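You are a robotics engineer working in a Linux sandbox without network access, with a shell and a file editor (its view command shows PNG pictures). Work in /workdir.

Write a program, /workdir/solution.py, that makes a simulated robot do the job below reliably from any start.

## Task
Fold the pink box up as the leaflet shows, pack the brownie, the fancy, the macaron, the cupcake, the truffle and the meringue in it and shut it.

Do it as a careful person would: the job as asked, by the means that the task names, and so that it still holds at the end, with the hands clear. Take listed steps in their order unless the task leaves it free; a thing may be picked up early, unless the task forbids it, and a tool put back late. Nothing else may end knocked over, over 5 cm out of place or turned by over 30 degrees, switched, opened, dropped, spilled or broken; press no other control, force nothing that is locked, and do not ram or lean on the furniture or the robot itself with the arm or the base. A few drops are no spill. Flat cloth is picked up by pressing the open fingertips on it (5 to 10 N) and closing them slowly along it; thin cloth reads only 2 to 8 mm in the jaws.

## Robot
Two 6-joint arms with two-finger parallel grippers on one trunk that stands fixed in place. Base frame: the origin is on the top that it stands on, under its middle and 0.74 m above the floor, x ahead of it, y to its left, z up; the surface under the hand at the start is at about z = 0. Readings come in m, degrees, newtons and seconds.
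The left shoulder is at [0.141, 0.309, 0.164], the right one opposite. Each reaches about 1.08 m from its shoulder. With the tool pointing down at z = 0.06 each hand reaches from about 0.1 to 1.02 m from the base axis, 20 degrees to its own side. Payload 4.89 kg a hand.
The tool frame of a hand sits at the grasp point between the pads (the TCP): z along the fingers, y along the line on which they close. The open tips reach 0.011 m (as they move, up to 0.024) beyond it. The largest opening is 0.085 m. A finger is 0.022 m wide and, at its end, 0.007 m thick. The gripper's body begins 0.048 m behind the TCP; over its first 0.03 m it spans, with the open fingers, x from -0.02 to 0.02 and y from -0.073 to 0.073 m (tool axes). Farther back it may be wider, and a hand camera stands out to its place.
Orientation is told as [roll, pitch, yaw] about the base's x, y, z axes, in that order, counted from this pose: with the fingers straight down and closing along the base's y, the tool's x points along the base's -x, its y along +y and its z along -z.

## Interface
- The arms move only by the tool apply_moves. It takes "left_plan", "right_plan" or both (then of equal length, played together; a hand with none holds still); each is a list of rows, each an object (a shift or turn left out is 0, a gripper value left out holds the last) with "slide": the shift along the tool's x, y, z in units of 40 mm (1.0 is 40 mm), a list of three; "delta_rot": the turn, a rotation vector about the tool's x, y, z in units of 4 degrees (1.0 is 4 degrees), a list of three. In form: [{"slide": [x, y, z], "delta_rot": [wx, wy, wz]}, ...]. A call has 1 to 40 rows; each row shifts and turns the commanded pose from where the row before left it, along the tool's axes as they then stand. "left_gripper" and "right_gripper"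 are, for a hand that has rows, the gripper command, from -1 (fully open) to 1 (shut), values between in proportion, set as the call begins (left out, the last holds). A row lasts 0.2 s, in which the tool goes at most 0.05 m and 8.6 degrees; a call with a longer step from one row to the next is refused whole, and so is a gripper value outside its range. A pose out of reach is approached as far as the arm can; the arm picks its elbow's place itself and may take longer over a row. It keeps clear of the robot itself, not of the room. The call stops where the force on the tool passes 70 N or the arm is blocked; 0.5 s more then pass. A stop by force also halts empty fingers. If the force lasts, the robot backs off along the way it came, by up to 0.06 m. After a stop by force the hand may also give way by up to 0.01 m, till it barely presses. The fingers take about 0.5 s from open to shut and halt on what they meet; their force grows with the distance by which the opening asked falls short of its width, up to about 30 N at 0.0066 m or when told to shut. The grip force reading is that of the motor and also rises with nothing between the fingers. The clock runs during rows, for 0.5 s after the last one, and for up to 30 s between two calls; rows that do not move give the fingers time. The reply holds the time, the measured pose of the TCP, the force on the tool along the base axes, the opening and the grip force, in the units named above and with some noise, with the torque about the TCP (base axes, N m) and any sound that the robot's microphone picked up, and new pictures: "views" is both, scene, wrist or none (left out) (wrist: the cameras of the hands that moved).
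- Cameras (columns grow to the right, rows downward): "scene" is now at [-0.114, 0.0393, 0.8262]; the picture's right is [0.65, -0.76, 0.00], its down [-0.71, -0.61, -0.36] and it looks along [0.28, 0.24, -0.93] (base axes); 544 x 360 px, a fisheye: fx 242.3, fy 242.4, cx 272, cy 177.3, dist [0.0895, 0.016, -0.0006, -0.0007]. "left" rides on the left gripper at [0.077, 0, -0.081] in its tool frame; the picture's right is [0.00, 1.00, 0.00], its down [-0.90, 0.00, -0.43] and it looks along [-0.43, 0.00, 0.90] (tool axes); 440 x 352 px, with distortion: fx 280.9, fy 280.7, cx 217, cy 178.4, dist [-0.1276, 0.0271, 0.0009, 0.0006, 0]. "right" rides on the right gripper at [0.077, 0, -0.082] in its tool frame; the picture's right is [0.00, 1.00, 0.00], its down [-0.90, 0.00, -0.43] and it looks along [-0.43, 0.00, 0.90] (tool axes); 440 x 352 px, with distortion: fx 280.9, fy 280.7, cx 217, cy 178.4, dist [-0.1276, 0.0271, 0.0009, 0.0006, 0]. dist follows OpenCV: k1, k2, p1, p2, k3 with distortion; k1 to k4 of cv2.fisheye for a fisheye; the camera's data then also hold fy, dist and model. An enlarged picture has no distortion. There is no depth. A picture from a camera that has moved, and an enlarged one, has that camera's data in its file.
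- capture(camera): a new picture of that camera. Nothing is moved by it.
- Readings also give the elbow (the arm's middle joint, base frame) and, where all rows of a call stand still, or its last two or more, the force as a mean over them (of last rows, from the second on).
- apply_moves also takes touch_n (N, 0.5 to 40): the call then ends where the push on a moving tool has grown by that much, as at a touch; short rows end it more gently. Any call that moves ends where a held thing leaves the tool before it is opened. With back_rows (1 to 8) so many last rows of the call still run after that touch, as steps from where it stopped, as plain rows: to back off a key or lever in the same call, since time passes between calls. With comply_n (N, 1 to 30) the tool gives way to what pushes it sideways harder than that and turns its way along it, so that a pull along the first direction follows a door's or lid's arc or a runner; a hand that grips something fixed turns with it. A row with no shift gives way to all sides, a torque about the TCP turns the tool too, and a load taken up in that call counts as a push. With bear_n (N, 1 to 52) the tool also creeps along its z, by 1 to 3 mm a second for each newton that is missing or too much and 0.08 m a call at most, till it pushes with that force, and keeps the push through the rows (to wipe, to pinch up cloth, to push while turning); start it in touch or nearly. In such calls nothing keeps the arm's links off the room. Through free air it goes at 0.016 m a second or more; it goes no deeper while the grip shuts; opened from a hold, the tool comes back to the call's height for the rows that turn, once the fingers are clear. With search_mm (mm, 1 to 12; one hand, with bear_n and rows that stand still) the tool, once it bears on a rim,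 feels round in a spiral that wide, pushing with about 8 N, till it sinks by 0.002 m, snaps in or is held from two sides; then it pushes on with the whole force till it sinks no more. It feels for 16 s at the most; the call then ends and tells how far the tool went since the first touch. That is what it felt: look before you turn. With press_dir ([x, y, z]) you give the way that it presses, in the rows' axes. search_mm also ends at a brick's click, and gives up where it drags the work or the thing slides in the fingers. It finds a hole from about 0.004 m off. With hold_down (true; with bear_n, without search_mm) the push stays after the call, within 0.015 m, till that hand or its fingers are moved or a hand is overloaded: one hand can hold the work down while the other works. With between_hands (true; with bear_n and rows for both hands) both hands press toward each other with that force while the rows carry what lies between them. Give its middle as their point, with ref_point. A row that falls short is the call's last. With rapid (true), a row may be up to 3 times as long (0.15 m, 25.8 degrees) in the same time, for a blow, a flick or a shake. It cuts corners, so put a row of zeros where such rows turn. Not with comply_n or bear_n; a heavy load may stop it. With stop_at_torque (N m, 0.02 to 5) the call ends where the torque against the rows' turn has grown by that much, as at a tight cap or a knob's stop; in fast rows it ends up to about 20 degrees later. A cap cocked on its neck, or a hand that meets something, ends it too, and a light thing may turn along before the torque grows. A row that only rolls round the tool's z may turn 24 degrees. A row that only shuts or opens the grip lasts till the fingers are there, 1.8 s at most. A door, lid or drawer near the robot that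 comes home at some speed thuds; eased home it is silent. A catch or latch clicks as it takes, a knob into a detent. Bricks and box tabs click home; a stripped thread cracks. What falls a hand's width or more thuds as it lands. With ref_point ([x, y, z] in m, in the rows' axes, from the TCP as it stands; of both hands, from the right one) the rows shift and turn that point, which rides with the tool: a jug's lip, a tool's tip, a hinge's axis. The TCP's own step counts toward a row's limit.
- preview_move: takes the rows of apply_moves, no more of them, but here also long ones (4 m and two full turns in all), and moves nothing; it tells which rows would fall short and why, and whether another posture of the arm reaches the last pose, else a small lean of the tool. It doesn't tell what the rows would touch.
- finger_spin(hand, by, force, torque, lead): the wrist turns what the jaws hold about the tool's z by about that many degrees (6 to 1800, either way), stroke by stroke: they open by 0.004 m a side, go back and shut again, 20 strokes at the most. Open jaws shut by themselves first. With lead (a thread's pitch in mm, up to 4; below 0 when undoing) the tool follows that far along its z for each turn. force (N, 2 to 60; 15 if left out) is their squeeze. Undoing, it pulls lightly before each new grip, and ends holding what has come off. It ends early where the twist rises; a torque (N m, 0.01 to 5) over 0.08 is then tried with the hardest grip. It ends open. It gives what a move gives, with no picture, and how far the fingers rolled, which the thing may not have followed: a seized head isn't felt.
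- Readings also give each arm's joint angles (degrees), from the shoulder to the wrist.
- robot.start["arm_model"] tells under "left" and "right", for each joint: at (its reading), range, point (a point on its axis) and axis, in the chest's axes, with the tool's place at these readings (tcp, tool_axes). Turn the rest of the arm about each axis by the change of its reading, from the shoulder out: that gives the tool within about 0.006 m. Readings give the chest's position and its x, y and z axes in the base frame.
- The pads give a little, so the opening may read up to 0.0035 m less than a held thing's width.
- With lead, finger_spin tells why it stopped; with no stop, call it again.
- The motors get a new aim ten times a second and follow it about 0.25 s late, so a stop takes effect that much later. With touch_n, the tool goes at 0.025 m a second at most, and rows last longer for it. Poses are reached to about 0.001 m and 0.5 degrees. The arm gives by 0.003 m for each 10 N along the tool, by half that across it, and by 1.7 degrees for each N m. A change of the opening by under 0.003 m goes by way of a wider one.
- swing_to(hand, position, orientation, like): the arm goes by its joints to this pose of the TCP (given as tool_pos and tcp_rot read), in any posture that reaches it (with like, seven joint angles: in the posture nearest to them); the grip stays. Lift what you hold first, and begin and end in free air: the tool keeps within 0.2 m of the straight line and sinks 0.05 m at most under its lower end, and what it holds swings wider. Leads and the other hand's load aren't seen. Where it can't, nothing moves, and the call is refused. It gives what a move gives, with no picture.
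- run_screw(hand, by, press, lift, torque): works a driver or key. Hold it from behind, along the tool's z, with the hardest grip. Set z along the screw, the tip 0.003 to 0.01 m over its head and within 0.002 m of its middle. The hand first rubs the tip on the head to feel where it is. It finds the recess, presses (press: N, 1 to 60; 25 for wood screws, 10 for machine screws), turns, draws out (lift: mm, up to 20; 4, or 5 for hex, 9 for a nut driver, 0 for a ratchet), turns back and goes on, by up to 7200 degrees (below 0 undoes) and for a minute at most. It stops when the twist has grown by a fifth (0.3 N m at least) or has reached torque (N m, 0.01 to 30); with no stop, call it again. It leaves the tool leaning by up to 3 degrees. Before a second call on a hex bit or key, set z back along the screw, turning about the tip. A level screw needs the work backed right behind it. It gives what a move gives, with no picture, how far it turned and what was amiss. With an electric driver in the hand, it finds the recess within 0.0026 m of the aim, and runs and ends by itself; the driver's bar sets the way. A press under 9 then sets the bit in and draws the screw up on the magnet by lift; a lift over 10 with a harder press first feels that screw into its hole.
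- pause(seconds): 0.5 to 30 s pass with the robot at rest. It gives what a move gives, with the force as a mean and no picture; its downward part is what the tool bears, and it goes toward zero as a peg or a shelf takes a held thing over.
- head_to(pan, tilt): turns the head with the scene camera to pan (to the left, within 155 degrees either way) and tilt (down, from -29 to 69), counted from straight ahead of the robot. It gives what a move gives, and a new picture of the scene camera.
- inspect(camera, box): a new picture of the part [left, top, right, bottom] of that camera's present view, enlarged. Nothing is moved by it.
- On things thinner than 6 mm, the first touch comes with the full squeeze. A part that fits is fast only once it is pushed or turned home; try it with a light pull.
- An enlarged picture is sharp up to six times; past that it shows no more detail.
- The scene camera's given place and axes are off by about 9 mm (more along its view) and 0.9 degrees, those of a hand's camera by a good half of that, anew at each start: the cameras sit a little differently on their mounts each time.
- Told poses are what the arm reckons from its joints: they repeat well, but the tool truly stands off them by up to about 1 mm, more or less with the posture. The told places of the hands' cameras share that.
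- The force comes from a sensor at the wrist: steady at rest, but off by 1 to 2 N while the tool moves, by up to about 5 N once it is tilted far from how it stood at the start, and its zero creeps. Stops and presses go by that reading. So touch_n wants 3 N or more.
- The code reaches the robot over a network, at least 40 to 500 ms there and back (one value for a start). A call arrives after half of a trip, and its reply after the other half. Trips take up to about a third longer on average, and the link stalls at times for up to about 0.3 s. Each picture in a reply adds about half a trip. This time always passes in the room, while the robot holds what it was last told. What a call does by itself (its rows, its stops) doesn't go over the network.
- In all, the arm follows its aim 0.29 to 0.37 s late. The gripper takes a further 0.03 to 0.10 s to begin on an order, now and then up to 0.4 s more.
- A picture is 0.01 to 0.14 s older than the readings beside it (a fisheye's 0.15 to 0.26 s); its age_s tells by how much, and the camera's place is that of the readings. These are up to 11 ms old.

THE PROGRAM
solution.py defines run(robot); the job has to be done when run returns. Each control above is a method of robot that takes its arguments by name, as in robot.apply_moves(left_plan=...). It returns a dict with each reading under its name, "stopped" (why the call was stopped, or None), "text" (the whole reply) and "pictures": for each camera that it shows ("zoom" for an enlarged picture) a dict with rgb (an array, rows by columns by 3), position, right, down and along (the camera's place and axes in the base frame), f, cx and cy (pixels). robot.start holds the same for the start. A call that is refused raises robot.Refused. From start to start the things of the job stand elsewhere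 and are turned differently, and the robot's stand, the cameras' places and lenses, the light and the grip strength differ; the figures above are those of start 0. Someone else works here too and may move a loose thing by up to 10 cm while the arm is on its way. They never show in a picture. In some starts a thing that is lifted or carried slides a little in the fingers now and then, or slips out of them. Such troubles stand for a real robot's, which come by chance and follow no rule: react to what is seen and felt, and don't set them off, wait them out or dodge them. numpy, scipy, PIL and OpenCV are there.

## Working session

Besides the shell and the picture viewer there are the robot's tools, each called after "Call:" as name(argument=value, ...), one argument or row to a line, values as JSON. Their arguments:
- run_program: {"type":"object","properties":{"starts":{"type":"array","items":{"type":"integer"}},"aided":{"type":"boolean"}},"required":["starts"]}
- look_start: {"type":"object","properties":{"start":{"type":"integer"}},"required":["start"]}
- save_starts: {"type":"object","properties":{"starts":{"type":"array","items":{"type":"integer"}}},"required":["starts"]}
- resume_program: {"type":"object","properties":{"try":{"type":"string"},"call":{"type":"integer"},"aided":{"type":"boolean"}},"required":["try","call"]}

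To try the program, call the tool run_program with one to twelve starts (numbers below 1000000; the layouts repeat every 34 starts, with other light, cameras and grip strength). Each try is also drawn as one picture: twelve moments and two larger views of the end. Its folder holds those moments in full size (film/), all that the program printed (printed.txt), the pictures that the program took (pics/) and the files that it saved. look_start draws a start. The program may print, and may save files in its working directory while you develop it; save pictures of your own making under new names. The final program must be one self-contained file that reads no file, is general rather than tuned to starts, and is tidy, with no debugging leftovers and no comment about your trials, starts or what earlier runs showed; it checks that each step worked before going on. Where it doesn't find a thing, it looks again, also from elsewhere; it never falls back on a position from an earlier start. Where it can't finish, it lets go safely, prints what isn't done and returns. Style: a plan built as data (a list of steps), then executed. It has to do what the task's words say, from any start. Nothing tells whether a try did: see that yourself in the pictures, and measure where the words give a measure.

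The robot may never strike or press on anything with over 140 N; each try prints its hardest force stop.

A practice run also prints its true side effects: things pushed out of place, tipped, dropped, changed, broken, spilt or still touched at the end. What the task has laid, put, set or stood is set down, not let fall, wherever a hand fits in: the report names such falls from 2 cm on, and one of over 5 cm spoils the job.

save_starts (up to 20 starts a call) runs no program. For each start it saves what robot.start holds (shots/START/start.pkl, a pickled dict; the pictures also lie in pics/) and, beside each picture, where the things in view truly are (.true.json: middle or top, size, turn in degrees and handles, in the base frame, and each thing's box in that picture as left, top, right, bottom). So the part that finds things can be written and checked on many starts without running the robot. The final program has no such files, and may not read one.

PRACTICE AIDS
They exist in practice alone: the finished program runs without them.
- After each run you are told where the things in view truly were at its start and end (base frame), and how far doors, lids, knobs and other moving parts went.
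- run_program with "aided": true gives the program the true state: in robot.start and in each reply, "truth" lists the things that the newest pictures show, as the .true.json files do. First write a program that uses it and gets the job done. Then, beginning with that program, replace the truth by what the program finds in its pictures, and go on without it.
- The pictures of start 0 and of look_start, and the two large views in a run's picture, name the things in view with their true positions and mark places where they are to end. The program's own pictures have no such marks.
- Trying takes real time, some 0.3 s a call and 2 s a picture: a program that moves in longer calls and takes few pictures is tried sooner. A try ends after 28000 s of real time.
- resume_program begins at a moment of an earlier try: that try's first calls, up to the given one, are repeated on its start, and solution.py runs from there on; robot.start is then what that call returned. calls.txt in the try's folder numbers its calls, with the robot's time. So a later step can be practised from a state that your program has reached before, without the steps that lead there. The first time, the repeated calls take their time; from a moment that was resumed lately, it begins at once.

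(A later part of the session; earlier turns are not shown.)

```bash
cd /workdir && ls && wc -l src/*.py && cat mk.sh && cat src/e_job.py
```

```text
__pycache__
aid.py
arm.py
cam.py
dev.py
dry.sh
e1.py
e10.py
e11.py
e12.py
e13.py
e14.py
e15.py
e2.py
e3.py
e4.py
e5.py
e6.py
e7.py
e8.py
e9.py
ed.py
exp_common.py
kin.py
lib0.py
load.py
log.py
looks.py
mk.sh
mont.py
opt.py
pics
pr.sh
res.py
runs
search.py
shots
solution.py
src
start0
sur.py
tmp
  260 src/a_geometry.py
  209 src/b_motion.py
  144 src/c_paths.py
  526 src/d_eyes.py
  504 src/e_job.py
   74 src/f_plan.py
 1717 total
#!/bin/bash
cat src/*.py "$@" > solution.py && python3 -m py_compile solution.py && echo built
# ---------------------------------------------------------------- the skills

HOLD_TURNS = [(yaw, lean, toward) for lean in (0, 15, 30, 45) for toward in (range(0, 360, 30) if lean else [0])
              for yaw in (range(0, 360, 45) if lean < 40 else (toward, toward + 180))]
GRASP_HEIGHT = 2.5  # of the fingertips over what a sweet stands on
FIRM = 0.75  # N: enough to carry a sweet, and far too little to dent it
Grip = namedtuple("Grip", "yaw lean width")
Load = namedtuple("Load", "name grip taken_at in_hand")


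def rest(pose, rows):
    return [(pose, SLOW)] * rows


def spread_out(strokes, count=6):
    """A few poses of the strokes that lie far apart."""
    poses = np.array([pose for stroke in strokes for pose, _ in stroke])
    wrists = poses[:, :3] @ (60, 0, -150, 1)
    picks = [0]
    while len(picks) < count:
        picks.append(norm(wrists[:, None] - wrists[picks]).min(1).argmax())
    return poses[picks]


class Job:
    """The skills that the plan's steps name. Each raises Trouble unless it sees that it has worked."""

    def __init__(self, robot):
        self.robot = robot
        self.arms = Arms(robot)
        self.eyes = Eyes(robot, self.arms)
        self.attempt = 0
        self.held = None

    # -- moving about the box

    def box(self):
        return on_table(*self.eyes.place)

    def placed(self, stroke):
        return [(self.box() @ pose, pace) for pose, pace in stroke]

    def stroke(self, hand, stroke, width=None):
        return self.arms.move({hand: self.placed(stroke)}, None if width is None else {hand: width})

    def hover(self, goals, widths):
        """Takes hands to poses over the box and parks any other."""
        self.arms.travel({**PARKED, **{h: self.box() @ pose for h, pose in goals.items()}}, widths)
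        self.check_place()

    def check_place(self):
        expected = self.eyes.place
        self.eyes.see_box()
        if norm((self.eyes.place - expected) * (1, 1, 3)) > 20:
            raise Trouble("the box has been moved")

    def check_angle(self, name, least):
        self.eyes.see_box(name)
        if self.eyes.angles[name] < least:
            raise Trouble(f"the {name} stands at {self.eyes.angles[name]:.0f} degrees")

    def bring(self, station):
        """Moves the box to where the arms have room for the next fold."""
        flat = self.eyes.angles.get("left side", 0) < 70
        too_near = max(6 - self.arms.to_furniture(box_edges(station, self.eyes.angles)).min(), 0)
        station = np.subtract(station, (too_near, 0.0, 0.0))
        for _ in range(5):
            if norm((self.eyes.place - station) * (1, 1, 3)) < (14 if flat else 8):
                return
            place = self.eyes.place
            stops = [station, np.append(station[:2], place[2]), np.append(place[:2], station[2])]
            stop = max(stops, key=lambda stop: min(self.room_to_drag([place, stop, station]), 0) // 5)
            (self.slide if flat else self.tow)(stop)
        raise Trouble("the box does not follow the hand")

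    def swept(self, stops):
        """The edges of the box all along its way through these places."""
        return np.concatenate([box_edges(place, self.eyes.angles)
                               for a, b in zip(stops, stops[1:]) for place in np.linspace(a, b, 7)])

    def room_to_drag(self, stops):
        edges = self.swept(stops)
        standing = edges[edges[..., 2].max(1) > 10]
        return capsule_gaps(FEET, FEET_RADII, standing, 0).min(initial=self.arms.to_furniture(edges).min())

    def best_drag(self, grips, station):
        """The hand, pose and opening, out of these, with most room on the way to the station."""
        line = np.array([on_table(*p) for p in np.linspace(self.eyes.place, station, 8)])

        def merit(choice):
            hand, pose, width = choice
            poses = np.concatenate([line @ pose, raised(line[[-1, 0]] @ pose, 65)])
            joints = arm_joints(hand, poses)
            wraps = np.abs(np.diff(joints[:8], axis=0)).max() > 90
            far = np.abs(joints[0] - arm_joints(hand, self.arms.aim[hand])).max()
            return min(self.arms.room_alone(hand, poses, width).min(), 40) - width / 8 - far / 50 - 99 * wraps

        return max(((hand, *grip) for hand in HANDS for grip in grips), key=merit)

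    def drag_line(self, pose, station):
        return [(on_table(*p) @ pose, 15) for p in np.linspace(self.eyes.place, station, 5)]

    def slide(self, station):
        """Drags the flat blank by pressing two fingertips on a part that is far out of place."""
        spots = [((128, y), yaw, 26) for y in (106, -107) for yaw in range(0, 360, 45)]
        spots += [((127, 0), yaw, 80) for yaw in (0, 180)]
        if self.eyes.angles.get("left side", 0) > 5:
            spots = [((0, 105), yaw, 80) for yaw in (90, 270)]
        off = [norm(carry(self.box() - on_table(*station), (*spot, 0))) for spot, _, _ in spots]
        grips = [(tip_pose((*spot, CARD - 3.8), hand_axes(yaw), width), width)
                 for (spot, yaw, width), far in zip(spots, off) if far > 0.6 * max(off)]
        hand, pose, width = self.best_drag(grips, station)
        self.hover({hand: raised(pose, 70)}, {hand: width})
        self.stroke(hand, [(raised(pose, 12), 30), (pose, 6)])
        line = self.drag_line(pose, station)
        self.arms.move({hand: line + [line[-1], (raised(line[-1][0], 70), 25)]})
        self.eyes.place = station
        self.eyes.see_box()

    def tow(self, station):
        """Drags the box by a wall that stands."""
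        if "inner wall" in self.eyes.fixed:
            grips = [(wall_grasp(0, 30, yaw), 40) for yaw in (0, 180)]
        else:
            sides = [PANELS[side].crease[0] for side in ("left side", "right side") if self.eyes.angles.get(side, 0) > 70]
            grips = [(tip_pose((x, y, 30), hand_axes(yaw)), 40) for x in sides for y in (0, 40, -40) for yaw in (90, 270)]
        hand, pose, width = self.best_drag(grips, station)
        self.hover({hand: raised(pose, 55)}, {hand: width})
        for height in (30, 0):
            self.stroke(hand, [(raised(pose, height), 14)])
            self.check_place()
        self.pinch(hand, "wall")
        self.arms.move({hand: self.drag_line(pose, station)})
        self.eyes.place = np.array(station, float)
        self.stroke(hand, rest(pose, 2) + [(raised(pose, 55), 28)], width)
        self.eyes.see_box()

    def hold_choices(self, worker, strokes, spots, shapes):
        """Poses in which the other hand can press on the spots, with the room and the cost of each."""
        arms, helper = self.arms, OTHER[worker]
        turns = [hand_axes(*t) for t in HOLD_TURNS]
        holds = np.array([tip_pose((*spot, CARD + tip_extent(axes, UP)), axes) for spot in spots for axes in turns])
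        edges = np.concatenate([box_edges(self.eyes.place, {**self.eyes.angles, **s}) for s in shapes])
        edges = edges[edges[..., 2].max(1) > 10]
        joints = arm_joints(helper, self.box() @ holds)
        room, body = arms.room(helper, joints, 0)
        room = np.minimum(room, 2.5 * capsule_gaps(body[:, 8:], RADII[8:], edges, 0).min((1, 2)))
        holds, joints, body, room = (a[room > 0] for a in (holds, joints, body, room))
        if not len(holds):
            raise Trouble("no room to hold the box")

        def gap_to_worker(body, poses):
            working = arm_shape(worker, arm_joints(worker, self.box() @ poses), 0)[1]
            return capsule_gaps(body[:, None, :14], RADII[:14], working[:, :14], RADII[:14]).min((1, 2, 3))

        room = np.minimum(room, gap_to_worker(body, spread_out(strokes)))
        for height in (30, 65):
            gaps, body = arms.room(helper, arm_joints(helper, raised(self.box() @ holds, height)), 0)
            ends = np.array([strokes[0][0][0], strokes[-1][-1][0]])
            room = np.minimum.reduce([room, gaps, gap_to_worker(body, ends)])
        far = np.abs(joints - arm_joints(helper, arms.aim[helper])).max(1)
        return holds, room, 9 * (1 + holds[:, 2, 2]) + far / 50

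    def hold_for(self, worker, strokes, spots, shapes, width=0):
        """Takes the worker to the start of its strokes and presses the box down with the other hand."""
        helper = OTHER[worker]
        holds, room, cost = self.hold_choices(worker, strokes, spots, shapes)
        for enough in (30, 40, 50, 60):
            best = (np.minimum(room, enough + 10 * self.attempt) - cost).argmax()
            hold = holds[best]
            cost = cost + 99 * (norm(holds[:, :3, 2] - hold[:3, 2]) < 0.01)
            self.hover({worker: strokes[0][0][0], helper: raised(hold, 65)}, {worker: width, helper: 0})
            down = [(raised(hold, 8), 30), (raised(hold, -9), 9)]
            work = strokes[0][:1] * 2 + sum(strokes, [])
            if self.arms.allowed({helper: self.placed(down), worker: self.placed(work)}):
                self.stroke(helper, down)
                if self.arms.force(helper)[2] < 8:
                    raise Trouble("the hand does not bear on the box")
                return
        raise Trouble("no room for both hands")

    def lift_off(self, hand, height=74):
        self.arms.move({hand: [(raised(self.arms.aim[hand], height), 38)]})

    # -- folding

    def survey(self):
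        if not self.attempt:
            self.arms.move({h: [(raised(p, max(370 - p[2, 3], 0)), FAST)] for h, p in self.arms.aim.items()})
        self.arms.travel(ASIDE, {"left": 0, "right": 0})
        self.eyes.survey(pan=-8 * self.attempt)

    def calibrate(self):
        """Looks at the flat blank from all round, to learn how the cameras really sit."""
        spots = np.array([(x, y) for x in range(-30, 151, 30) for y in range(-130, 141, 30)])
        rounds = (0, 150, (90, 110)), (90, 75, (120, -130)), (180, 130, (120, -100)), (270, 75, (90, 140))
        views = []
        for hand in HANDS:
            for yaw, height, aim in rounds[::1 if hand == "right" else -1]:
                poses = self.box() @ np.array([tip_pose((*spot, height), hand_axes(yaw)) for spot in spots])
                room = self.arms.room_alone(hand, poses, 0)
                best = (np.minimum(room, 50) - norm(spots - aim) / 8).argmax()
                if room[best] > 20:
                    self.arms.travel({**PARKED, hand: poses[best]}, {hand: 0})
                    views.append(self.eyes.view(hand))
        if sum(view.camera == "left" for view in views) < 2:
            raise Trouble("no room to look at the blank")
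        self.arms.travel(ASIDE)
        self.eyes.calibrate(views)

    def stands(self, name, least):
        """Whether a second look has shown that a fold did work after all."""
        return self.attempt and self.eyes.angles.get(name, 0) >= least

    def fold_panel(self, name, station, hand, style, along, bend, spots, least):
        if self.stands(name, least):
            return
        self.bring(station)
        strokes = style(name, along, min(bend + 3 * self.attempt, 172))
        self.hold_for(hand, strokes, spots, [{name: 45}, {name: 90}])
        self.eyes.worked.add(name)
        self.stroke(hand, strokes[0])
        self.stroke(hand, strokes[1])
        if bend > 90 + SPRING_BACK:
            self.robot.pause(seconds=CREEP_TIME - 0.5)
        self.stroke(hand, strokes[2])
        self.lift_off(OTHER[hand])
        self.check_angle(name, least)

    def fold_ear(self, name, station, hand, yaw, spots):
        """Pinches an ear from above and twists it in."""
        if self.stands(name, 85):
            return
        self.bring(station)
        self.eyes.see_box(name)
        angle = self.eyes.angles[name]
        strokes = ear_strokes(name, yaw, angle + 22 * (angle < 0), 92 + SPRING_BACK + 2 * self.attempt)
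        self.hold_for(hand, strokes, spots, [{}, {name: 45}, {name: 90}, {name: 150}], 64 if angle < 30 else 36)
        self.stroke(hand, strokes[0])
        self.check_place()
        self.eyes.worked.add(name)
        self.pinch(hand, name)
        self.stroke(hand, strokes[1])
        self.robot.pause(seconds=CREEP_TIME - 0.5)
        self.stroke(hand, strokes[2])
        self.stroke(hand, strokes[3], 22)
        self.lift_off(OTHER[hand])
        self.check_angle(name, 85)

    def pinch(self, hand, name):
        self.arms.set_jaws(hand, 0)
        if not 0.7 < self.arms.opening(hand) < 10:
            raise Trouble(f"the {name} is not between the fingers")

    def fold_front(self, station, spots):
        """Raises the front wall, rolls the inner wall over the ears and presses its tabs home."""
        self.bring(station)
        lift, roll = front_strokes(), roll_strokes(46 if self.eyes.angles.get("wall top", 0) > 30 else 76)
        self.hold_for("left", lift + roll[:1], spots, [{"front wall": 90, "wall top": 22, "inner wall": 32}])
        self.eyes.worked.add("front wall")
        self.stroke("left", lift[0])
        self.stroke("left", lift[1] + lift[2])
        self.check_angle("front wall", 30)
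        self.stroke("left", roll[0], ROLL_WIDTHS[0])
        self.lift_off("right", 25)
        self.arms.edges = box_edges(self.eyes.place, {**self.eyes.angles, "front wall": 90, "inner wall": 50})
        self.arms.travel({"right": PARKED["right"]})
        self.eyes.angles.update({"wall top": 50, "inner wall": 40})
        self.stroke("left", roll[1], ROLL_WIDTHS[1])
        self.press_tabs()
        self.eyes.fix({name: 90 for name in ("front wall", "wall top", "inner wall", "left side", "right side",
                                             "left front ear", "right front ear")})
        self.eyes.see_box()

    def seat_tabs(self):
        """Shuts the jaws on the double wall by steps, so that the tabs drop into their slots on the way."""
        low = wall_grasp(0, 11)
        for width, lean in ((12, 0), (9, 0), (6, 0), (3, 0), (0, 0), (0, 6), (0, 10)):
            self.stroke("left", [(wall_grasp(0, 11, lean=lean), 5)] * 2 + rest(low, 2), width)
            if self.arms.opening("left") < 9.3:
                self.stroke("left", rest(low, 2), max(width + 3.2, 10))
                return self.arms.grip("left") < 0.45
        return False

    def press_tabs(self):
        """Seats the tabs, then presses on the wall's top till both have clicked."""
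        told, above, high = "", wall_grasp(0, 75), wall_grasp(0, 21)
        for _ in range(4):
            if not self.seat_tabs():
                # Tabs that hang over the floor are drawn down by the grip.
                self.stroke("left", [(high, 5)], 8)
                self.stroke("left", rest(high, 4) + [(wall_grasp(0, 9), 2)], 0)
                continue
            self.stroke("left", [(wall_grasp(0, 66), 20)])
            for z in (51, 49.5, 48):
                if told.count("click") < 2:
                    told += self.stroke("left", [(wall_grasp(0, z), 3)], 0)
            self.stroke("left", [(above, 20)])
            if told.count("click") >= 2:
                return
            self.stroke("left", rest(above, 2) + [(wall_grasp(0, 11), 16)], ROLL_WIDTHS[0])
        raise Trouble("the tabs did not click home")

    def shut_lid(self, station):
        """Swings the lid over and tucks its flap in, whose spring then keeps it shut."""
        shut, ready = {"left": 0, "right": 0}, at_front(110, 110, 18)
        if self.eyes.angles.get("back wall", 0) < 20:
            self.bring(station)
            swing = lid_stroke()
            self.hover({"left": at_front(70, 100, 22), "right": swing[0][0]}, shut)
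            self.stroke("left", [(at_front(70, 64, 22), 20), (at_front(70, 53.5, 22), 5)])
            self.eyes.worked.add("lid")
            self.stroke("right", swing)
            self.stroke("left", [(at_front(70, 64, 22), 6), (ready, 20)])
        else:
            self.hover({"left": frame((0, 25, 0)) @ ready, "right": at_back(90, 150)}, shut)
            self.stroke("right", [(at_back(90, 110), 20)] + over_hinge(90, 41))
            self.stroke("left", [(ready, 12)])
        for hand, stroke, width in tuck_strokes():
            self.stroke(hand, stroke, width)
        self.robot.pause(seconds=CREEP_TIME)
        self.stroke("left", [(at_front(45, 62, 0), 4), (at_front(70, 130), 35)])
        self.stroke("right", [(at_back(20, 46), 7), (at_back(10, 130), 30)])
        self.eyes.angles.update({"back wall": 88, "lid": 92, "lid flap": 86})
        self.check_shut()

    def check_shut(self):
        self.eyes.see_box("lid")
        slope = 180 - self.eyes.angles["back wall"] - self.eyes.angles["lid"]
        if slope > 5:
            raise Trouble(f"the lid stands open by {slope:.0f} degrees")

    # -- the sweets

    def grasp_pose(self, grip, spot, yaw, floor=0):
        axes = hand_axes(yaw, grip.lean, yaw)
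        depth = (15 - GRASP_HEIGHT - tip_extent(axes, UP)) / cos(grip.lean)
        return tip_pose(np.array([spot[0], spot[1], floor + 15]) + axes[:, 2] * depth, axes, grip.width)

    def room_to_reach(self, poses, width):
        both = self.arms.room_alone("left", np.concatenate([poses, raised(poses, 70)]), width)
        return both.reshape(2, -1).min(0)

    def way_to(self, poses):
        return np.abs(arm_joints("left", poses) - arm_joints("left", self.arms.aim["left"])).max(1)

    def best_grip(self, name):
        if name not in self.eyes.sweets:
            self.search(name)
        sweet, (*spot, yaw) = SWEETS[name], self.eyes.sweets[name]
        others = np.array([[(*p[:2], 0), (*p[:2], 12)] for n, p in self.eyes.sweets.items() if n != name])
        grips = [Grip(yaw + a, lean, sweet.length if a % 180 else sweet.width)
                 for a in range(0, 360, 90 if sweet.cornered else 15)
                 for lean in (0, 12, -12, 20, -20, 30, -30, 40, -40, 50)]
        poses = np.array([self.grasp_pose(g, spot, g.yaw) for g in grips])
        hand = arm_shape("left", arm_joints("left", poses), 60)[1][:, 8:]
        beside = np.minimum(capsule_gaps(hand, RADII[8:], others.reshape(-1, 2, 3), 28).min((1, 2), initial=99),
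                            capsule_gaps(hand, RADII[8:], self.arms.edges, 0).min((1, 2)))
        room = np.minimum(self.room_to_reach(poses, 60), 25 + 2 * beside)
        cost = [abs(g.lean) / 4 + (g.width - sweet.width) / 3 + 5 * (abs(g.lean) > 20) for g in grips]
        return grips[np.argmax(np.minimum(room, 32 + 8 * self.attempt) - cost - self.way_to(poses) / 90)]

    def squeeze(self, widths):
        """Shuts the left hand to one width after another till its grip is firm, in short strokes that land softly."""
        for width in widths:
            for slack in (3.2, 0):
                self.arms.set_jaws("left", width + slack)
            if self.arms.grip("left") > FIRM:
                return
        raise Trouble("there is nothing between the fingers")

    def approach(self, name):
        """Brings the open fingers down round a sweet, and starts over if it is moved meanwhile."""
        arms, sweet = self.arms, SWEETS[name]
        for _ in range(5):
            grip = self.best_grip(name)
            spot = first = self.eyes.sweets[name]
            arms.travel({**PARKED, "left": raised(self.grasp_pose(grip, spot, grip.yaw), 70)}, {"left": grip.width + 18})
            for slack, height, pace in ((25, sweet.height + 4, 14), (9, 0, 2), (9, None, None)):
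                found = self.eyes.see_sweet(name)
                if found is None or max(norm(found[:2] - spot[:2]), abs(twist_between(sweet, found, spot))) > slack:
                    break
                if height is None:
                    return Load(name, grip, arms.aim["left"], np.linalg.inv(arms.aim["left"]) @ on_table(*spot))
                spot = found
                pose = raised(self.grasp_pose(grip, spot, grip.yaw + twist_between(sweet, spot, first)), height)
                across = raised(pose, arms.aim["left"][2, 3] - pose[2, 3])
                arms.move({"left": [(across, 14), (pose, pace), (pose, pace)]}, **({} if height else {"touch_n": 3.5}))
            self.lift_off("left", max(95 - arms.aim["left"][2, 3], 1))
        raise Trouble(f"the {name} does not stay where it was seen")

    def pick(self, name):
        """Takes a sweet off the table, with a grip too light to dent it."""
        arms, sweet = self.arms, SWEETS[name]
        _, grip, pose, in_hand = load = self.approach(name)
        widths = iter(grip.width - sweet.squeeze - np.arange(0, 3.1 + 2 * self.attempt, sweet.step))
        for _ in range(4):
            arms.move({"left": rest(arms.aim["left"], 2) + [(pose, 5)]}, {"left": grip.width + 8})
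            self.squeeze(widths)
            arms.move({"left": [(raised(pose, 15), 6)]})
            if arms.grip("left") > FIRM / 2 and self.eyes.holds(name, in_hand):
                self.held = load
                del self.eyes.sweets[name]
                arms.move({"left": [(raised(pose, 58), 20)]})
                return grip
            arms.move({"left": [(raised(pose, 5), 5)]})
        raise Trouble(f"the {name} does not come up with the fingers")

    def put(self, pose):
        """Sets the held sweet down and lets go of it."""
        arms, (name, grip, _, in_hand) = self.arms, self.held
        if not self.eyes.holds(name, in_hand):
            raise Trouble(f"the {name} has slipped out of the fingers")
        arms.move({"left": [(raised(pose, 50), 25), (raised(pose, self.eyes.slip + 10), 20),
                            (raised(pose, max(self.eyes.slip - 2, 0)), 5)]})
        self.held = None
        for slack in (5, 9, 13):
            arms.set_jaws("left", grip.width + slack)
            if arms.grip("left") < FIRM / 2:
                break
        arms.move({"left": [(raised(pose, 30), 15), (raised(pose, 75), 25)]})
        spot = self.eyes.sweets[name] = np.append((pose @ in_hand)[:2, 3], 0)
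        found = self.eyes.see_sweet(name)
        if found is None or norm(found[:2] - spot[:2]) > 15:
            raise Trouble(f"the {name} is not where it was set down")

    def set_aside(self, name, zone):
        """Moves a sweet to the nearest free spot outside the zone where the hand can stand upright."""
        grip = self.pick(name)
        spots = np.array([(x, y) for x in range(120, 420, 20) for y in range(40, 320, 20)])
        others = np.array([p[:2] for p in self.eyes.sweets.values()]).reshape(-1, 2)
        poses = np.array([self.grasp_pose(grip, spot, grip.yaw, 0.5) for spot in spots])
        upright = np.array([tip_pose((*spot, GRASP_HEIGHT), hand_axes(-45)) for spot in spots])
        room = np.minimum.reduce([norm(spots[:, None] - others).min(1, initial=999) - 60,
                                  norm(spots[:, None] - zone).min(1) - 50,
                                  self.room_to_reach(poses, 60), self.room_to_reach(upright, 60)])
        pose = poses[(np.minimum(room, 40) - norm(spots - self.held.taken_at[:2, 3]) / 50).argmax()]
        self.arms.travel({"left": raised(pose, 58)})
        self.put(pose)

    def ground(self, stops):
        """Points of the table that the box passes over on its way through these places."""
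        edges = self.swept(stops)
        return np.linspace(edges[:, 0, :2], edges[:, 1, :2], 6).reshape(-1, 2)

    def make_room(self, stations):
        """Clears the ground that the box and the fingers round it will cover."""
        zone = self.ground([self.eyes.place, *stations])
        for name in SWEETS:
            if name in self.eyes.sweets and norm(zone - self.eyes.sweets[name][:2]).min() < 58:
                self.set_aside(name, zone)

    def search(self, name):
        """Looks for a sweet from above the table, then from closer by with a hand's camera."""
        self.arms.travel(ASIDE)
        self.eyes.find_sweets(self.eyes.view("scene", SWEET_GROUND))
        for spot in ((330, 400), (330, 200), (330, 40), (150, 120), (170, -100)):
            if name not in self.eyes.sweets:
                self.arms.travel({"left": frame((*spot, 330), hand_axes(-60))})
                self.eyes.find_sweets(self.eyes.view("left"))
        if name not in self.eyes.sweets:
            raise Trouble(f"the {name} is nowhere to be seen")

    def pack(self, name, station, column, row):
        self.bring(station)
        if abs(self.best_grip(name).lean) > 20:
            self.set_aside(name, self.ground([self.eyes.place] * 2))
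        grip = self.pick(name)
        spot = (column * (68 - grip.width / 2), row)
        poses = np.array([self.grasp_pose(grip, spot, yaw + 90 * column, CARD + 0.5) for yaw in (0, 180)])
        outward = dot(poses[:, :2, 2], np.sign(spot)) < -0.3
        room = self.room_to_reach(self.box() @ poses, grip.width)
        pose = poses[(np.minimum(room, 32) - 15 * outward - self.way_to(self.box() @ poses) / 90).argmax()]
        self.hover({"left": raised(pose, 75)}, None)
        self.put(self.box() @ pose)

    # -- when something has gone wrong

    def let_go(self):
        """Sets down what is held, opens the fingers and lifts the hands clear."""
        arms = self.arms
        if self.held and self.eyes.holds(self.held.name, self.held.in_hand):
            self.lift_off("left", max(100 - arms.aim["left"][2, 3], 1))
            arms.travel({"left": raised(self.held.taken_at, 58)})
            self.put(self.held.taken_at)
        self.held = None
        for hand in sorted(HANDS, key=lambda h: -arms.aim[h][2, 3]):
            if arms.aim[hand][2, 3] < 95:
                gap = arms.opening(hand)
                arms.set_jaws(hand, 60 if 0.7 < gap < 25 else gap + 4)
                self.lift_off(hand, 105 - arms.aim[hand][2, 3])

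    def recover(self):
        self.let_go()
        self.arms.travel(ASIDE)
        if self.arms.wall is not None:
            self.eyes.see_surroundings()
            self.eyes.find_box()

    def withdraw(self):
        self.arms.travel(PARKED)
        self.check_shut()
```

```bash
cd /workdir && cat src/a_geometry.py src/b_motion.py src/f_plan.py
```

```text
"""Folds the pink box, packs the six sweets in it and shuts it.

Lengths are in mm and angles in degrees. A pose is a 4 x 4 matrix. The box frame sits in the
middle of the box's floor, with X toward its left side and Y toward its front wall.
"""
import re
from collections import namedtuple
from functools import partial

import cv2
import numpy as np
from scipy.optimize import least_squares, minimize
from scipy.spatial.transform import Rotation


class Trouble(Exception):
    """A step cannot be done, or did not work."""


# ---------------------------------------------------------------- geometry

UP = np.array([0.0, 0.0, 1.0])
FINGERS_DOWN = np.diag([-1.0, 1.0, -1.0])


def sin(angle):
    return np.sin(np.radians(angle))


def cos(angle):
    return np.cos(np.radians(angle))


def atan2(y, x):
    return np.degrees(np.arctan2(y, x))


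def dot(a, b):
    return np.einsum("...i,...i->...", a, b)


def norm(a):
    return np.linalg.norm(a, axis=-1)


def turn(axis, angle):
    return Rotation.from_rotvec(np.multiply(axis, np.radians(angle))).as_matrix()


def frame(origin=(0, 0, 0), axes=np.eye(3)):
    pose = np.eye(4)
    pose[:3, :3], pose[:3, 3] = axes, origin
    return pose


def on_table(x, y, yaw):
    return frame((x, y, 0), turn(UP, yaw))


def carry(pose, points):
    return np.asarray(points, float) @ pose[:3, :3].T + pose[:3, 3]


def raised(pose, height):
    return frame(UP * height) @ pose


def hand_axes(yaw, lean=0, toward=0):
    """Fingers down and turned by yaw, with the wrist leaning over toward a direction."""
    return turn((-sin(toward), cos(toward), 0), lean) @ turn(UP, yaw) @ FINGERS_DOWN


def segment_gaps(a, b):
    """Distances between segments, given as (..., 2, 3) arrays."""
    u, v, r = a[..., 1, :] - a[..., 0, :], b[..., 1, :] - b[..., 0, :], a[..., 0, :] - b[..., 0, :]
    uu, vv, uv, ur, vr = dot(u, u), dot(v, v), dot(u, v), dot(u, r), dot(v, r)
    s = np.clip((uv * vr - ur * vv) / (uu * vv - uv * uv + 1e-3), 0, 1)
    t = np.clip((uv * s + vr) / vv, 0, 1)
    s = np.clip((uv * t - ur) / uu, 0, 1)
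    return norm(r + s[..., None] * u - t[..., None] * v)


def capsule_gaps(a, radii_a, b, radii_b):
    """Free space between each capsule of a and each capsule of b."""
    return segment_gaps(a[..., :, None, :, :], b[..., None, :, :, :]) - radii_a[:, None] - radii_b


# ---------------------------------------------------------------- the box

CARD = 1.6
Panel = namedtuple("Panel", "parent crease outward outline")


def oblong(x0, x1, y0, y1):
    return [(x0, y0), (x1, y0), (x1, y1), (x0, y1)]


def with_right_twins(panels):
    for name, p in list(panels.items()):
        if name.startswith("left"):
            crease, outward, *outline = [(-x, y) for x, y in [p.crease, p.outward] + p.outline[::-1]]
            panels[name.replace("left", "right")] = Panel(
                p.parent.replace("left", "right"), crease, outward, outline)
    return panels


PANELS = with_right_twins({
    "floor": Panel(None, None, None, oblong(-101, 101, -80, 79.3)),
    "front wall": Panel("floor", (0, 79.3), (0, 1), oblong(-101, 101, 79.3, 131.7)),
    "wall top": Panel("front wall", (0, 131.7), (0, 1), oblong(-99, 99, 131.7, 135.9)),
    "inner wall": Panel("wall top", (0, 135.9), (0, 1), [(-99, 135.9), (99, 135.9), (96, 186.8), (-96, 186.8)]),
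    "back wall": Panel("floor", (0, -80), (0, -1), oblong(-101, 101, -132, -80)),
    "lid": Panel("back wall", (0, -132), (0, -1), oblong(-98, 98, -284, -132)),
    "lid flap": Panel("lid", (0, -284), (0, -1), [(-94, -284), (-82, -330.5), (82, -330.5), (94, -284)]),
    "left side": Panel("floor", (101, 0), (1, 0), oblong(101, 153.6, -78.3, 77.3)),
    "left front ear": Panel("left side", (127, 77.3), (0, 1),
                            [(103.5, 77.3), (152.3, 77.3), (152.3, 117), (141.8, 136.8), (103.5, 136.8)]),
    "left back ear": Panel("left side", (127, -78.3), (0, -1),
                           [(103.5, -78.3), (103.5, -136), (141.8, -136), (152.3, -117), (152.3, -78.3)]),
    "left lid wing": Panel("lid", (98, -224), (1, 0),
                           [(98, -137), (98, -281.3), (143, -263.8), (143, -186), (127.6, -158.8),
                            (115.8, -145.5), (105, -139.3)]),
})


def panel_poses(angles):
    """What carries each panel from the flat blank to its place, for these crease angles."""
    poses = {"floor": frame(UP * CARD / 2)}
    for name, p in PANELS.items():
        if p.parent:
            crease = np.array([*p.crease, 0])
            axes = turn((p.outward[1], -p.outward[0], 0), angles.get(name, 0))
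            poses[name] = poses[p.parent] @ frame(crease - axes @ crease, axes)
    return poses


def box_outlines(place, angles):
    base = on_table(*place)
    return {name: carry(base @ pose, [(x, y, 0) for x, y in PANELS[name].outline])
            for name, pose in panel_poses(angles).items()}


def box_edges(place, angles):
    return np.concatenate([np.stack([c, np.roll(c, -1, 0)], 1)
                           for c in box_outlines(place, angles).values()])


# The squeeze is how far past its width the jaws are first asked to shut, the step how much more at each try.
Sweet = namedtuple("Sweet", "length width height cornered squeeze step")
SWEETS = {
    "brownie": Sweet(46, 34, 22, True, 2.8, 0.6),
    "fancy": Sweet(40, 40, 24, True, 1.2, 0.4),
    "macaron": Sweet(41, 41, 23, False, 0.5, 0.4),
    "cupcake": Sweet(40, 40, 37, False, 4.2, 0.7),
    "truffle": Sweet(31, 31, 27, False, 1.6, 0.4),
    "meringue": Sweet(40, 40, 31, False, 0.7, 0.3),
}


def twist_between(sweet, place, earlier):
    """The least turn that takes a sweet from one place to another."""
    period = 90 if sweet.length == sweet.width else 180
    return (place[2] - earlier[2] + period / 2) % period - period / 2


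# ---------------------------------------------------------------- the robot's body

HANDS = ("left", "right")
OTHER = {"left": "right", "right": "left"}
MIRROR = {"left": np.array([1, -1, 1]), "right": np.array([1, 1, 1])}
ARM_FOOT = np.array([60, -420, 164])
JOINT_RANGE = np.array([[-170, 170], [-95, 112], [2, 164], [-66, 273], [8, 170], [-175, 175]])
WIDEST = 85
FINGERTIPS = np.array([11, 6.8])
# Capsules: base, shoulder, upper arm, elbow, forearm, three of the wrist, then those of the hand.
RADII = np.array([75, 84, 55, 78, 42, 40, 40, 40, 40, 22, 24, 24, 15, 15, 11, 11])
MAST = np.array([[(0, 0, -10), (0, 0, 40)], [(-60, 0, 90), (45, 0, 90)], [(0, 0, 100), (-160, 0, 820)]])
MAST_RADII = np.array([52, 30, 20])
FEET = np.array([MAST[0], [(60, -420, 0), (60, -420, 60)]])
FEET_RADII = np.array([52, 97])


def tip_reach(width):
    """How far the fingertips stand out beyond the TCP at this opening."""
    return np.sqrt(57.5 ** 2 - (width / 2 - 5.65) ** 2) - 33


def tip_pose(point, axes, width=0):
    return frame(np.asarray(point, float) - axes[:, 2] * tip_reach(width), axes)


def tip_extent(axes, direction):
    """How far the shut fingertips reach from their middle in a direction."""
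    return np.abs(np.asarray(direction) @ axes[:, :2]) @ FINGERTIPS


def hand_capsules(width):
    tip = tip_reach(width)
    body = [[(0, 0, -180), (0, 0, -115)], [(0, -20, -70), (0, 20, -70)],
            [(-38, 0, -110), (-38, 0, -95)], [(82, -5, -100), (82, 5, -100)]]
    links = [[(0, s * (width / 2 + 22), tip - 54), (0, s * (51 + width * 0.12), -65 - width / 4)]
             for s in (1, -1)]
    fingers = [[(0, s * (width / 2 + 4), tip - 9), (0, s * (width / 2 + 7), tip - 50)] for s in (1, -1)]
    return np.array(body + links + fingers)


def arm_joints(hand, poses):
    """The six joint angles for each pose of the TCP."""
    x, z, p = (np.asarray(poses)[..., :3, i] * MIRROR[hand] for i in (0, 2, 3))
    wrist = p - 242 * z - ARM_FOOT
    reach = np.sqrt(np.maximum(norm(wrist[..., :2]) ** 2 - 134 ** 2, 0))
    pan = (atan2(wrist[..., 1], wrist[..., 0]) - atan2(134, reach) + 180) % 360 - 180
    ahead = np.stack([cos(pan), sin(pan), 0 * pan], -1)
    pitch = atan2(-dot(z, ahead), -z[..., 2])
    swing = np.degrees(np.arccos(np.clip(dot(z, np.cross(UP, ahead)), -1, 1)))
    link = ahead * cos(pitch)[..., None] - UP * sin(pitch)[..., None]
    u, v = dot(wrist - 100 * link, ahead), (wrist - 100 * link)[..., 2]
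    elbow = np.degrees(np.arccos(np.clip((u * u + v * v - 425 ** 2 - 392 ** 2) / (2 * 425 * 392), -1, 1)))
    lift = atan2(u, v) - atan2(392 * sin(elbow), 425 + 392 * cos(elbow))
    roll = atan2(dot(x, np.cross(link, z)), -dot(x, link))
    return np.stack([pan, lift, elbow, lift + elbow - pitch, swing, roll], -1)


def arm_shape(hand, joints, width):
    """The poses of the TCP (n, 4, 4) and the arm's capsules (n, 16, 2, 3) for rows of joint angles."""
    pan, lift, elbow, bend, swing, roll = np.atleast_2d(joints).T[..., None]
    ahead = np.hstack([cos(pan), sin(pan), 0 * pan])
    side = np.cross(UP, ahead)
    pitch = lift + elbow - bend
    upper = 425 * (ahead * sin(lift) + UP * cos(lift))
    w1 = upper + 392 * (ahead * sin(lift + elbow) + UP * cos(lift + elbow)) + 7 * side
    link = ahead * cos(pitch) - UP * sin(pitch)
    w2 = w1 + 127 * side
    w3 = w2 + 100 * link
    z = side * cos(swing) - sin(swing) * (ahead * sin(pitch) + UP * cos(pitch))
    x = np.cross(link, z) * sin(roll) - link * cos(roll)
    ends = [(0 * z - 100 * UP, 0 * z + 20 * UP), (38 * side, 158 * side),
            (138 * side, 138 * side + 0.94 * upper), (upper + 27 * side, upper + 147 * side),
            (upper + 7 * side, w1), (w1 - 20 * side, w1 + 120 * side),
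            (w2 - 10 * link, w3 + 10 * link), (w3 - 20 * z, w3 + 60 * z)]
    mirror = MIRROR[hand]
    arm = (np.transpose(ends, (2, 0, 1, 3)) + ARM_FOOT) * mirror
    x, z, p = x * mirror, z * mirror, (w3 + 242 * z + ARM_FOOT) * mirror
    poses = np.tile(np.eye(4), (len(p), 1, 1))
    poses[:, :3] = np.stack([x, np.cross(z, x), z, p], -1)
    gripper = p[:, None, None] + np.einsum("nij,cej->ncei", poses[:, :3, :3], hand_capsules(width))
    return poses, np.concatenate([arm, gripper], 1)


def body_clearance(joints, capsules):
    """Free space of one arm to the mast, to its own base and to its joint stops."""
    own = capsule_gaps(capsules[:, 5:], RADII[5:], capsules[:, :5], RADII[:5])
    own[:, :3, 4] = np.inf
    mast = capsule_gaps(capsules[:, 2:], RADII[2:], MAST, MAST_RADII)
    stops = np.minimum(joints - JOINT_RANGE[:, 0], JOINT_RANGE[:, 1] - joints).min(-1)
    _, lift, elbow, bend = joints.T[:4]
    reach = 425 * sin(lift) + 392 * sin(lift + elbow) + 100 * cos(lift + elbow - bend)
    return np.minimum.reduce([own.min((1, 2)), mast.min((1, 2)) + 7, 7 * stops, reach - 85])


# ---------------------------------------------------------------- moving the arms

FAST, SLOW = 48, 12  # mm in a row of 0.2 s
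ROW_TURN = 8.4
ELBOW_ROOM = 950  # how far to either side the arms may swing
LEAFLET_SIZE = np.array([193, 420, 270])
LEAFLET_SLOPE = 33
PARKED = {"left": frame((380, 330, 330), hand_axes(-45)), "right": frame((-250, -260, 300), hand_axes(110))}
ASIDE = {**PARKED, "left": frame((230, 760, 380), hand_axes(20))}


class Arms:
    """Moves the hands, and keeps them clear of the robot and of what is known to stand around."""

    def __init__(self, robot):
        self.robot = robot
        self.reply = robot.start
        self.aim = {h: self.pose(h) for h in HANDS}
        self.width = {h: self.opening(h) for h in HANDS}
        self.leaflet = None  # x, y and yaw of the middle of its front foot
        self.wall = None  # the same, for the wall behind the table
        self.edges = np.zeros((0, 2, 3))
        self.random = np.random.default_rng(0)

    def pose(self, hand):
        axes = Rotation.from_euler("xyz", self.reply[hand + "_tcp_rot"], degrees=True).as_matrix()
        return frame(np.multiply(self.reply[hand + "_tool_pos"], 1000), axes @ FINGERS_DOWN)

    def opening(self, hand):
        return 1000 * self.reply[hand + "_opening"]

    def grip(self, hand):
        """The force of the jaws, once it has settled."""
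        return np.median([self.robot.pause(seconds=0.5)[hand + "_grasp_force"] for _ in range(3)])

    def force(self, hand):
        return np.array(self.reply[hand + "_wrist_force"])

    def body(self):
        """The capsules of the whole robot as it stands, and their radii."""
        shapes = [arm_shape(h, arm_joints(h, self.pose(h)), self.opening(h))[1][0] for h in HANDS]
        return np.concatenate(shapes + [MAST, FEET]), np.concatenate([RADII + 2, RADII + 2, MAST_RADII, FEET_RADII])

    def in_rows(self, paths):
        """Cuts lists of (pose, pace), run together, into the poses between rows. A repeat is a rest."""
        poses = {h: [self.aim[h]] for h in paths}
        for i in range(max(map(len, paths.values()))):
            steps, count = {}, 1
            for h, path in paths.items():
                goal, pace = path[min(i, len(path) - 1)]
                at = poses[h][-1]
                shift = goal[:3, 3] - at[:3, 3]
                twist = Rotation.from_matrix(at[:3, :3].T @ goal[:3, :3]).as_rotvec(degrees=True)
                steps[h] = at, shift, twist
                count = max(count, int(np.ceil(max(norm(shift) / pace, norm(twist) / ROW_TURN) - 1e-6)))
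            for h, (at, shift, twist) in steps.items():
                poses[h] += [frame(at[:3, 3] + shift * t, at[:3, :3] @ turn(twist, t))
                             for t in np.arange(1, count + 1) / count]
        return {h: np.array(p) for h, p in poses.items()}

    @staticmethod
    def plans(poses):
        return {h + "_plan": [{"slide": (step[:3, 3] / 40).tolist(),
                               "delta_rot": (Rotation.from_matrix(step[:3, :3]).as_rotvec(degrees=True) / 4).tolist()}
                              for step in np.linalg.inv(p[:-1]) @ p[1:]] for h, p in poses.items()}

    def allowed(self, paths):
        """Whether the controller would run these paths to their end."""
        poses = self.in_rows(paths)
        picks = np.unique(np.linspace(0, max(map(len, poses.values())) - 1, 41).round().astype(int))
        return "short" not in self.robot.preview_move(**self.plans({h: p[picks] for h, p in poses.items()}))["text"]

    def move(self, paths, widths=None, patience=4, **options):
        """Runs the paths, and returns all that the robot told on the way.

        The robot also stops where a light grip loses its force. The move then goes on: the
        cameras tell afterward whether the thing is still held.
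        """
        poses = self.in_rows(paths)
        self.width.update(widths or {})
        grips = {h + "_gripper": float(np.clip(1 - 2 * w / WIDEST, -1, 1)) for h, w in (widths or {}).items()}
        told = ""
        for first in range(0, max(map(len, poses.values())) - 1, 40):
            part = {h: poses[h][first:first + 41] for h in paths}
            self.reply = self.robot.apply_moves(**self.plans(part), **grips, **options)
            told += self.reply["text"]
            cut = self.reply["stopped"] or "out of reach" * ("out of reach" in self.reply["text"])
            self.aim.update({h: self.pose(h) if cut else part[h][-1] for h in paths})
            slack = re.search(r"(?:row (\d+).*)?left the tool", cut)
            if slack and patience:
                remaining = {h: [(p, FAST) for p in poses[h][first + int(slack[1] or 1):]] for h in paths}
                return told + self.move(remaining, widths, patience - 1, **options)
            if cut:
                raise Trouble(f"a move was cut short: {cut}")
        return told

    def set_jaws(self, hand, width):
        self.move({hand: [(self.aim[hand], SLOW)] * 2}, {hand: width})

    def to_furniture(self, points):
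        """How far points stand off the wall and the leaflet. Until these are seen, only the air close by is free."""
        if self.wall is None:
            return np.minimum(580 - points[..., 0], np.maximum(points[..., 2] - LEAFLET_SIZE[2], 240 - points[..., 0]))
        x, y, z = np.moveaxis(carry(np.linalg.inv(on_table(*self.leaflet)), points), -1, 0)
        depth, length, height = LEAFLET_SIZE
        leaflet = np.maximum.reduce([z * sin(LEAFLET_SLOPE) - x * cos(LEAFLET_SLOPE), x - depth,
                                     np.abs(y) - length / 2, z - height])
        wall = -carry(np.linalg.inv(on_table(*self.wall)), points)[..., 0]
        sides = np.minimum(ELBOW_ROOM, 620 + 1.5 * points[..., 2]) - np.abs(points[..., 1])
        return np.minimum.reduce([leaflet, wall, sides])

    def gaps(self, hand, joints, width):
        """Free space of one arm to the furniture and to the robot for rows of joint angles, and its capsules."""
        capsules = arm_shape(hand, joints, width)[1]
        furniture = self.to_furniture(capsules[:, 3:]) - RADII[3:, None]
        return furniture.min((1, 2)), body_clearance(joints, capsules), capsules

    def room(self, hand, joints, width):
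        furniture, body, capsules = self.gaps(hand, joints, width)
        return np.minimum(furniture, body), capsules

    def clearances(self, joints, widths):
        """Free space for rows of twelve joint angles: five columns for hard things, four for table and box."""
        hard, low, shapes = [], [], []
        for h, part in zip(HANDS, np.split(np.atleast_2d(joints), 2, 1)):
            *gaps, capsules = self.gaps(h, part, widths[h])
            shapes.append(capsules)
            hard += gaps
            low += [(capsules[:, 5:, :, 2] - RADII[5:, None]).min((1, 2)) - 50,
                    capsule_gaps(capsules[:, 5:], RADII[5:], self.edges, 0).min((1, 2), initial=99)]
        return np.stack(hard + [capsule_gaps(shapes[0], RADII, shapes[1], RADII).min((1, 2))] + low, 1)

    def joints(self, poses):
        return np.concatenate([arm_joints(h, poses.get(h, self.aim[h])) for h in HANDS])

    def room_alone(self, hand, poses, width, parked=PARKED):
        """Free space of one arm at each of these poses, with the other one out of the way."""
        gaps, capsules = self.room(hand, arm_joints(hand, poses), width)
        other = arm_shape(OTHER[hand], arm_joints(OTHER[hand], parked[OTHER[hand]]), 0)[1]
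        return np.minimum(gaps, capsule_gaps(capsules, RADII, other, RADII).min((1, 2)) + 10)

    def route(self, start, goal, widths, moving, margin):
        """Joint angles that lead from start to goal through free space: two random trees that meet."""
        ends = np.array([start, goal])
        tight = self.clearances(ends, widths) - 3
        growth = (margin - 28) / 60 * np.repeat(["left" in moving, "right" in moving, 1, 0], (2, 2, 1, 4))

        def reach(a, b):
            line = np.linspace(a, b, int(np.abs(b - a).max() / 2.5) + 2)
            away = np.abs(line[:, None] - ends).max(-1, keepdims=True)
            need = np.minimum((tight + growth * away).min(1), margin)
            blocked = (self.clearances(line, widths) < need).any(1)
            return line[max(blocked.argmax() - 2, 0)] if blocked.any() else b

        if reach(start, goal) is goal:
            return [start, goal]
        spread = np.tile([20, 14, 18, 25, 18, 45], 2) * np.repeat([h in moving for h in HANDS], 6)
        trees = [[[start]], [[goal]]]
        for attempt in range(1500):
            target = start + (goal - start) * np.repeat(self.random.random(2), 6)
            target = target + spread * self.random.normal(size=12) * self.random.uniform(0.1, min(0.3 + attempt / 50, 1.5))
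            if attempt % 3 == 2 and attempt > 30:
                open_air = frame(self.random.uniform((150, -200, 120), (380, 330, 330)), FINGERS_DOWN)
                hand = self.random.choice(list(moving))
                target[6 * HANDS.index(hand):][:5] = arm_joints(hand, open_air)[:5]
            for tree in trees[::1 if attempt % 2 else -1]:
                branch = min(tree, key=lambda b: norm(b[-1] - target))
                target = reach(branch[-1], target)
                tree.append(branch + [target])
            if trees[0][-1][-1] is trees[1][-1][-1]:
                break
        else:
            raise Trouble("no free way for the arms")
        way = trees[0][-1] + trees[1][-1][-2::-1]
        for share in (1, 0.5, 1, 0.5, 0.25, 1, 0.15):
            for i in range(len(way) - 2, 0, -1):
                point = way[i] + share * ((way[i - 1] + way[i + 1]) / 2 - way[i])
                if reach(way[i - 1], point) is point and reach(way[i + 1], point) is point:
                    way[i:i + 1] = [] if share == 1 else [point]
        return way

    def travel(self, goals, widths=None):
        """Takes hands through the air to poses."""
        for h in goals:
            if norm(self.pose(h)[:3, 3] - self.aim[h][:3, 3]) > 2.5 and norm(self.force(h)) < 6:
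                self.aim[h] = self.pose(h)
        planned = {**self.width, **(widths or {})}
        start, goal = self.joints({}), self.joints(goals)
        if self.clearances(goal, planned)[0, :5].min() < -10:
            raise Trouble("no room for the hand")
        for margin in (28, 36, 44, 30, 52, 60):
            way = self.route(start, goal, planned, goals, margin)
            line = np.concatenate([np.linspace(a, b, int(np.abs(b - a).max() * 4) + 2) for a, b in zip(way, way[1:])])
            poses = {h: arm_shape(h, part, 0)[0] for h, part in zip(HANDS, np.split(line, 2, 1)) if h in goals}
            cost = 0
            for p in poses.values():
                steps = np.linalg.inv(p[:-1]) @ p[1:]
                twist = np.degrees(Rotation.from_matrix(steps[:, :3, :3]).magnitude())
                cost = np.maximum(cost, np.maximum(norm(steps[:, :3, 3]) / FAST, twist / ROW_TURN))
            cost = np.append(0, np.cumsum(cost))
            picks = [0]
            while cost[-1] - cost[picks[-1]] > 1:
                picks.append(np.searchsorted(cost, cost[picks[-1]] + 1) - 1)
            paths = {h: [(p, FAST) for p in [*poses[h][picks[1:]], goals[h]]] for h in goals}
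            if self.allowed(paths):
                return self.move(paths, widths)
        raise Trouble("the controller allows no way for the arms")


# ---------------------------------------------------------------- the plan

Step = namedtuple("Step", "goal skill settings")
ATTEMPTS = 4


def spots(xs, ys):
    return [(x, y) for x in xs for y in ys]


def build_plan():
    """Stations are places (x, y, yaw) of the box, between the robot's feet, where a fold has room."""
    first, second, third, fourth, fifth = (80, -195, 0), (97, -184, 7), (55, -195, 18), (52, -185, -64), (108, -182, -35)
    packing = (135, -190, -90)

    def panel(name, station, hand, style, along, bend, least, xs, ys):
        return Step(f"fold the {name}", Job.fold_panel, dict(
            name=name, station=station, hand=hand, style=style, along=along, bend=bend, least=least, spots=spots(xs, ys)))

    def ear(name, station, hand, yaw, xs, ys):
        return Step(f"fold the {name}", Job.fold_ear, dict(name=name, station=station, hand=hand, yaw=yaw, spots=spots(xs, ys)))

    def sweet(name, column, row):
        return Step(f"pack the {name}", Job.pack, dict(name=name, station=packing, column=column, row=row))

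    return [
        Step("find the things", Job.survey, {}),
        Step("measure the blank", Job.calibrate, {}),
        Step("make room for folding", Job.make_room, dict(stations=[first, second, third, fourth, fifth])),
        panel("left side", first, "left", fold_strokes, 0, 168, 84, (-70, -50), (0,)),
        panel("right side", second, "right", fold_strokes, 20, 168, 84, (60, 40), (10,)),
        ear("right front ear", third, "right", 90, (30, 70), (-105, -140)),
        ear("left back ear", third, "left", 270, (-80, -55), (105, 125)),
        ear("left front ear", fourth, "left", 270, (0, 35), (-105, -45)),
        ear("right back ear", fourth, "right", 90, (-70, 0), (160,)),
        Step("raise and lock the front wall", Job.fold_front, dict(station=fifth, spots=spots((-20, 0, 20), (-55,)))),
        panel("left lid wing", (108, -197, -116), "right", hook_strokes, -26, 160, 85, (-20, 0, 20), (-160,)),
        panel("right lid wing", (106, -150, -62), "right", hook_strokes, -26, 161, 85, (20, 60), (-160, -190)),
        panel("lid flap", (146, -198, -98), "right", hook_strokes, 0, 103, 38, (0, 20, 40), (-165, -185)),
        sweet("brownie", -1, -38),
        sweet("fancy", 1, -38),
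        sweet("macaron", -1, 32),
        sweet("cupcake", 1, 32),
        sweet("truffle", 0, -45),
        sweet("meringue", 0, 22),
        Step("shut the lid", Job.shut_lid, dict(station=(106, -195, -90))),
        Step("take the hands away", Job.withdraw, {}),
    ]


def carry_out(job, step):
    """Tries a step, with a fresh look after each failure. Tells whether it has worked."""
    for job.attempt in range(ATTEMPTS):
        try:
            if job.attempt:
                job.recover()
            step.skill(job, **step.settings)
            return True
        except (Trouble, job.robot.Refused) as trouble:
            print(f"Could not {step.goal}: {trouble}.")
    return False


def run(robot):
    job, plan = Job(robot), build_plan()
    while plan and carry_out(job, plan[0]):
        plan.pop(0)
    if not plan:
        return print("The box is folded, packed and shut.")
    try:
        job.let_go()
    except (Trouble, robot.Refused) as trouble:
        print(f"Could not lift the hands clear: {trouble}.")
    print("Not done:", "; ".join(step.goal for step in plan))
```

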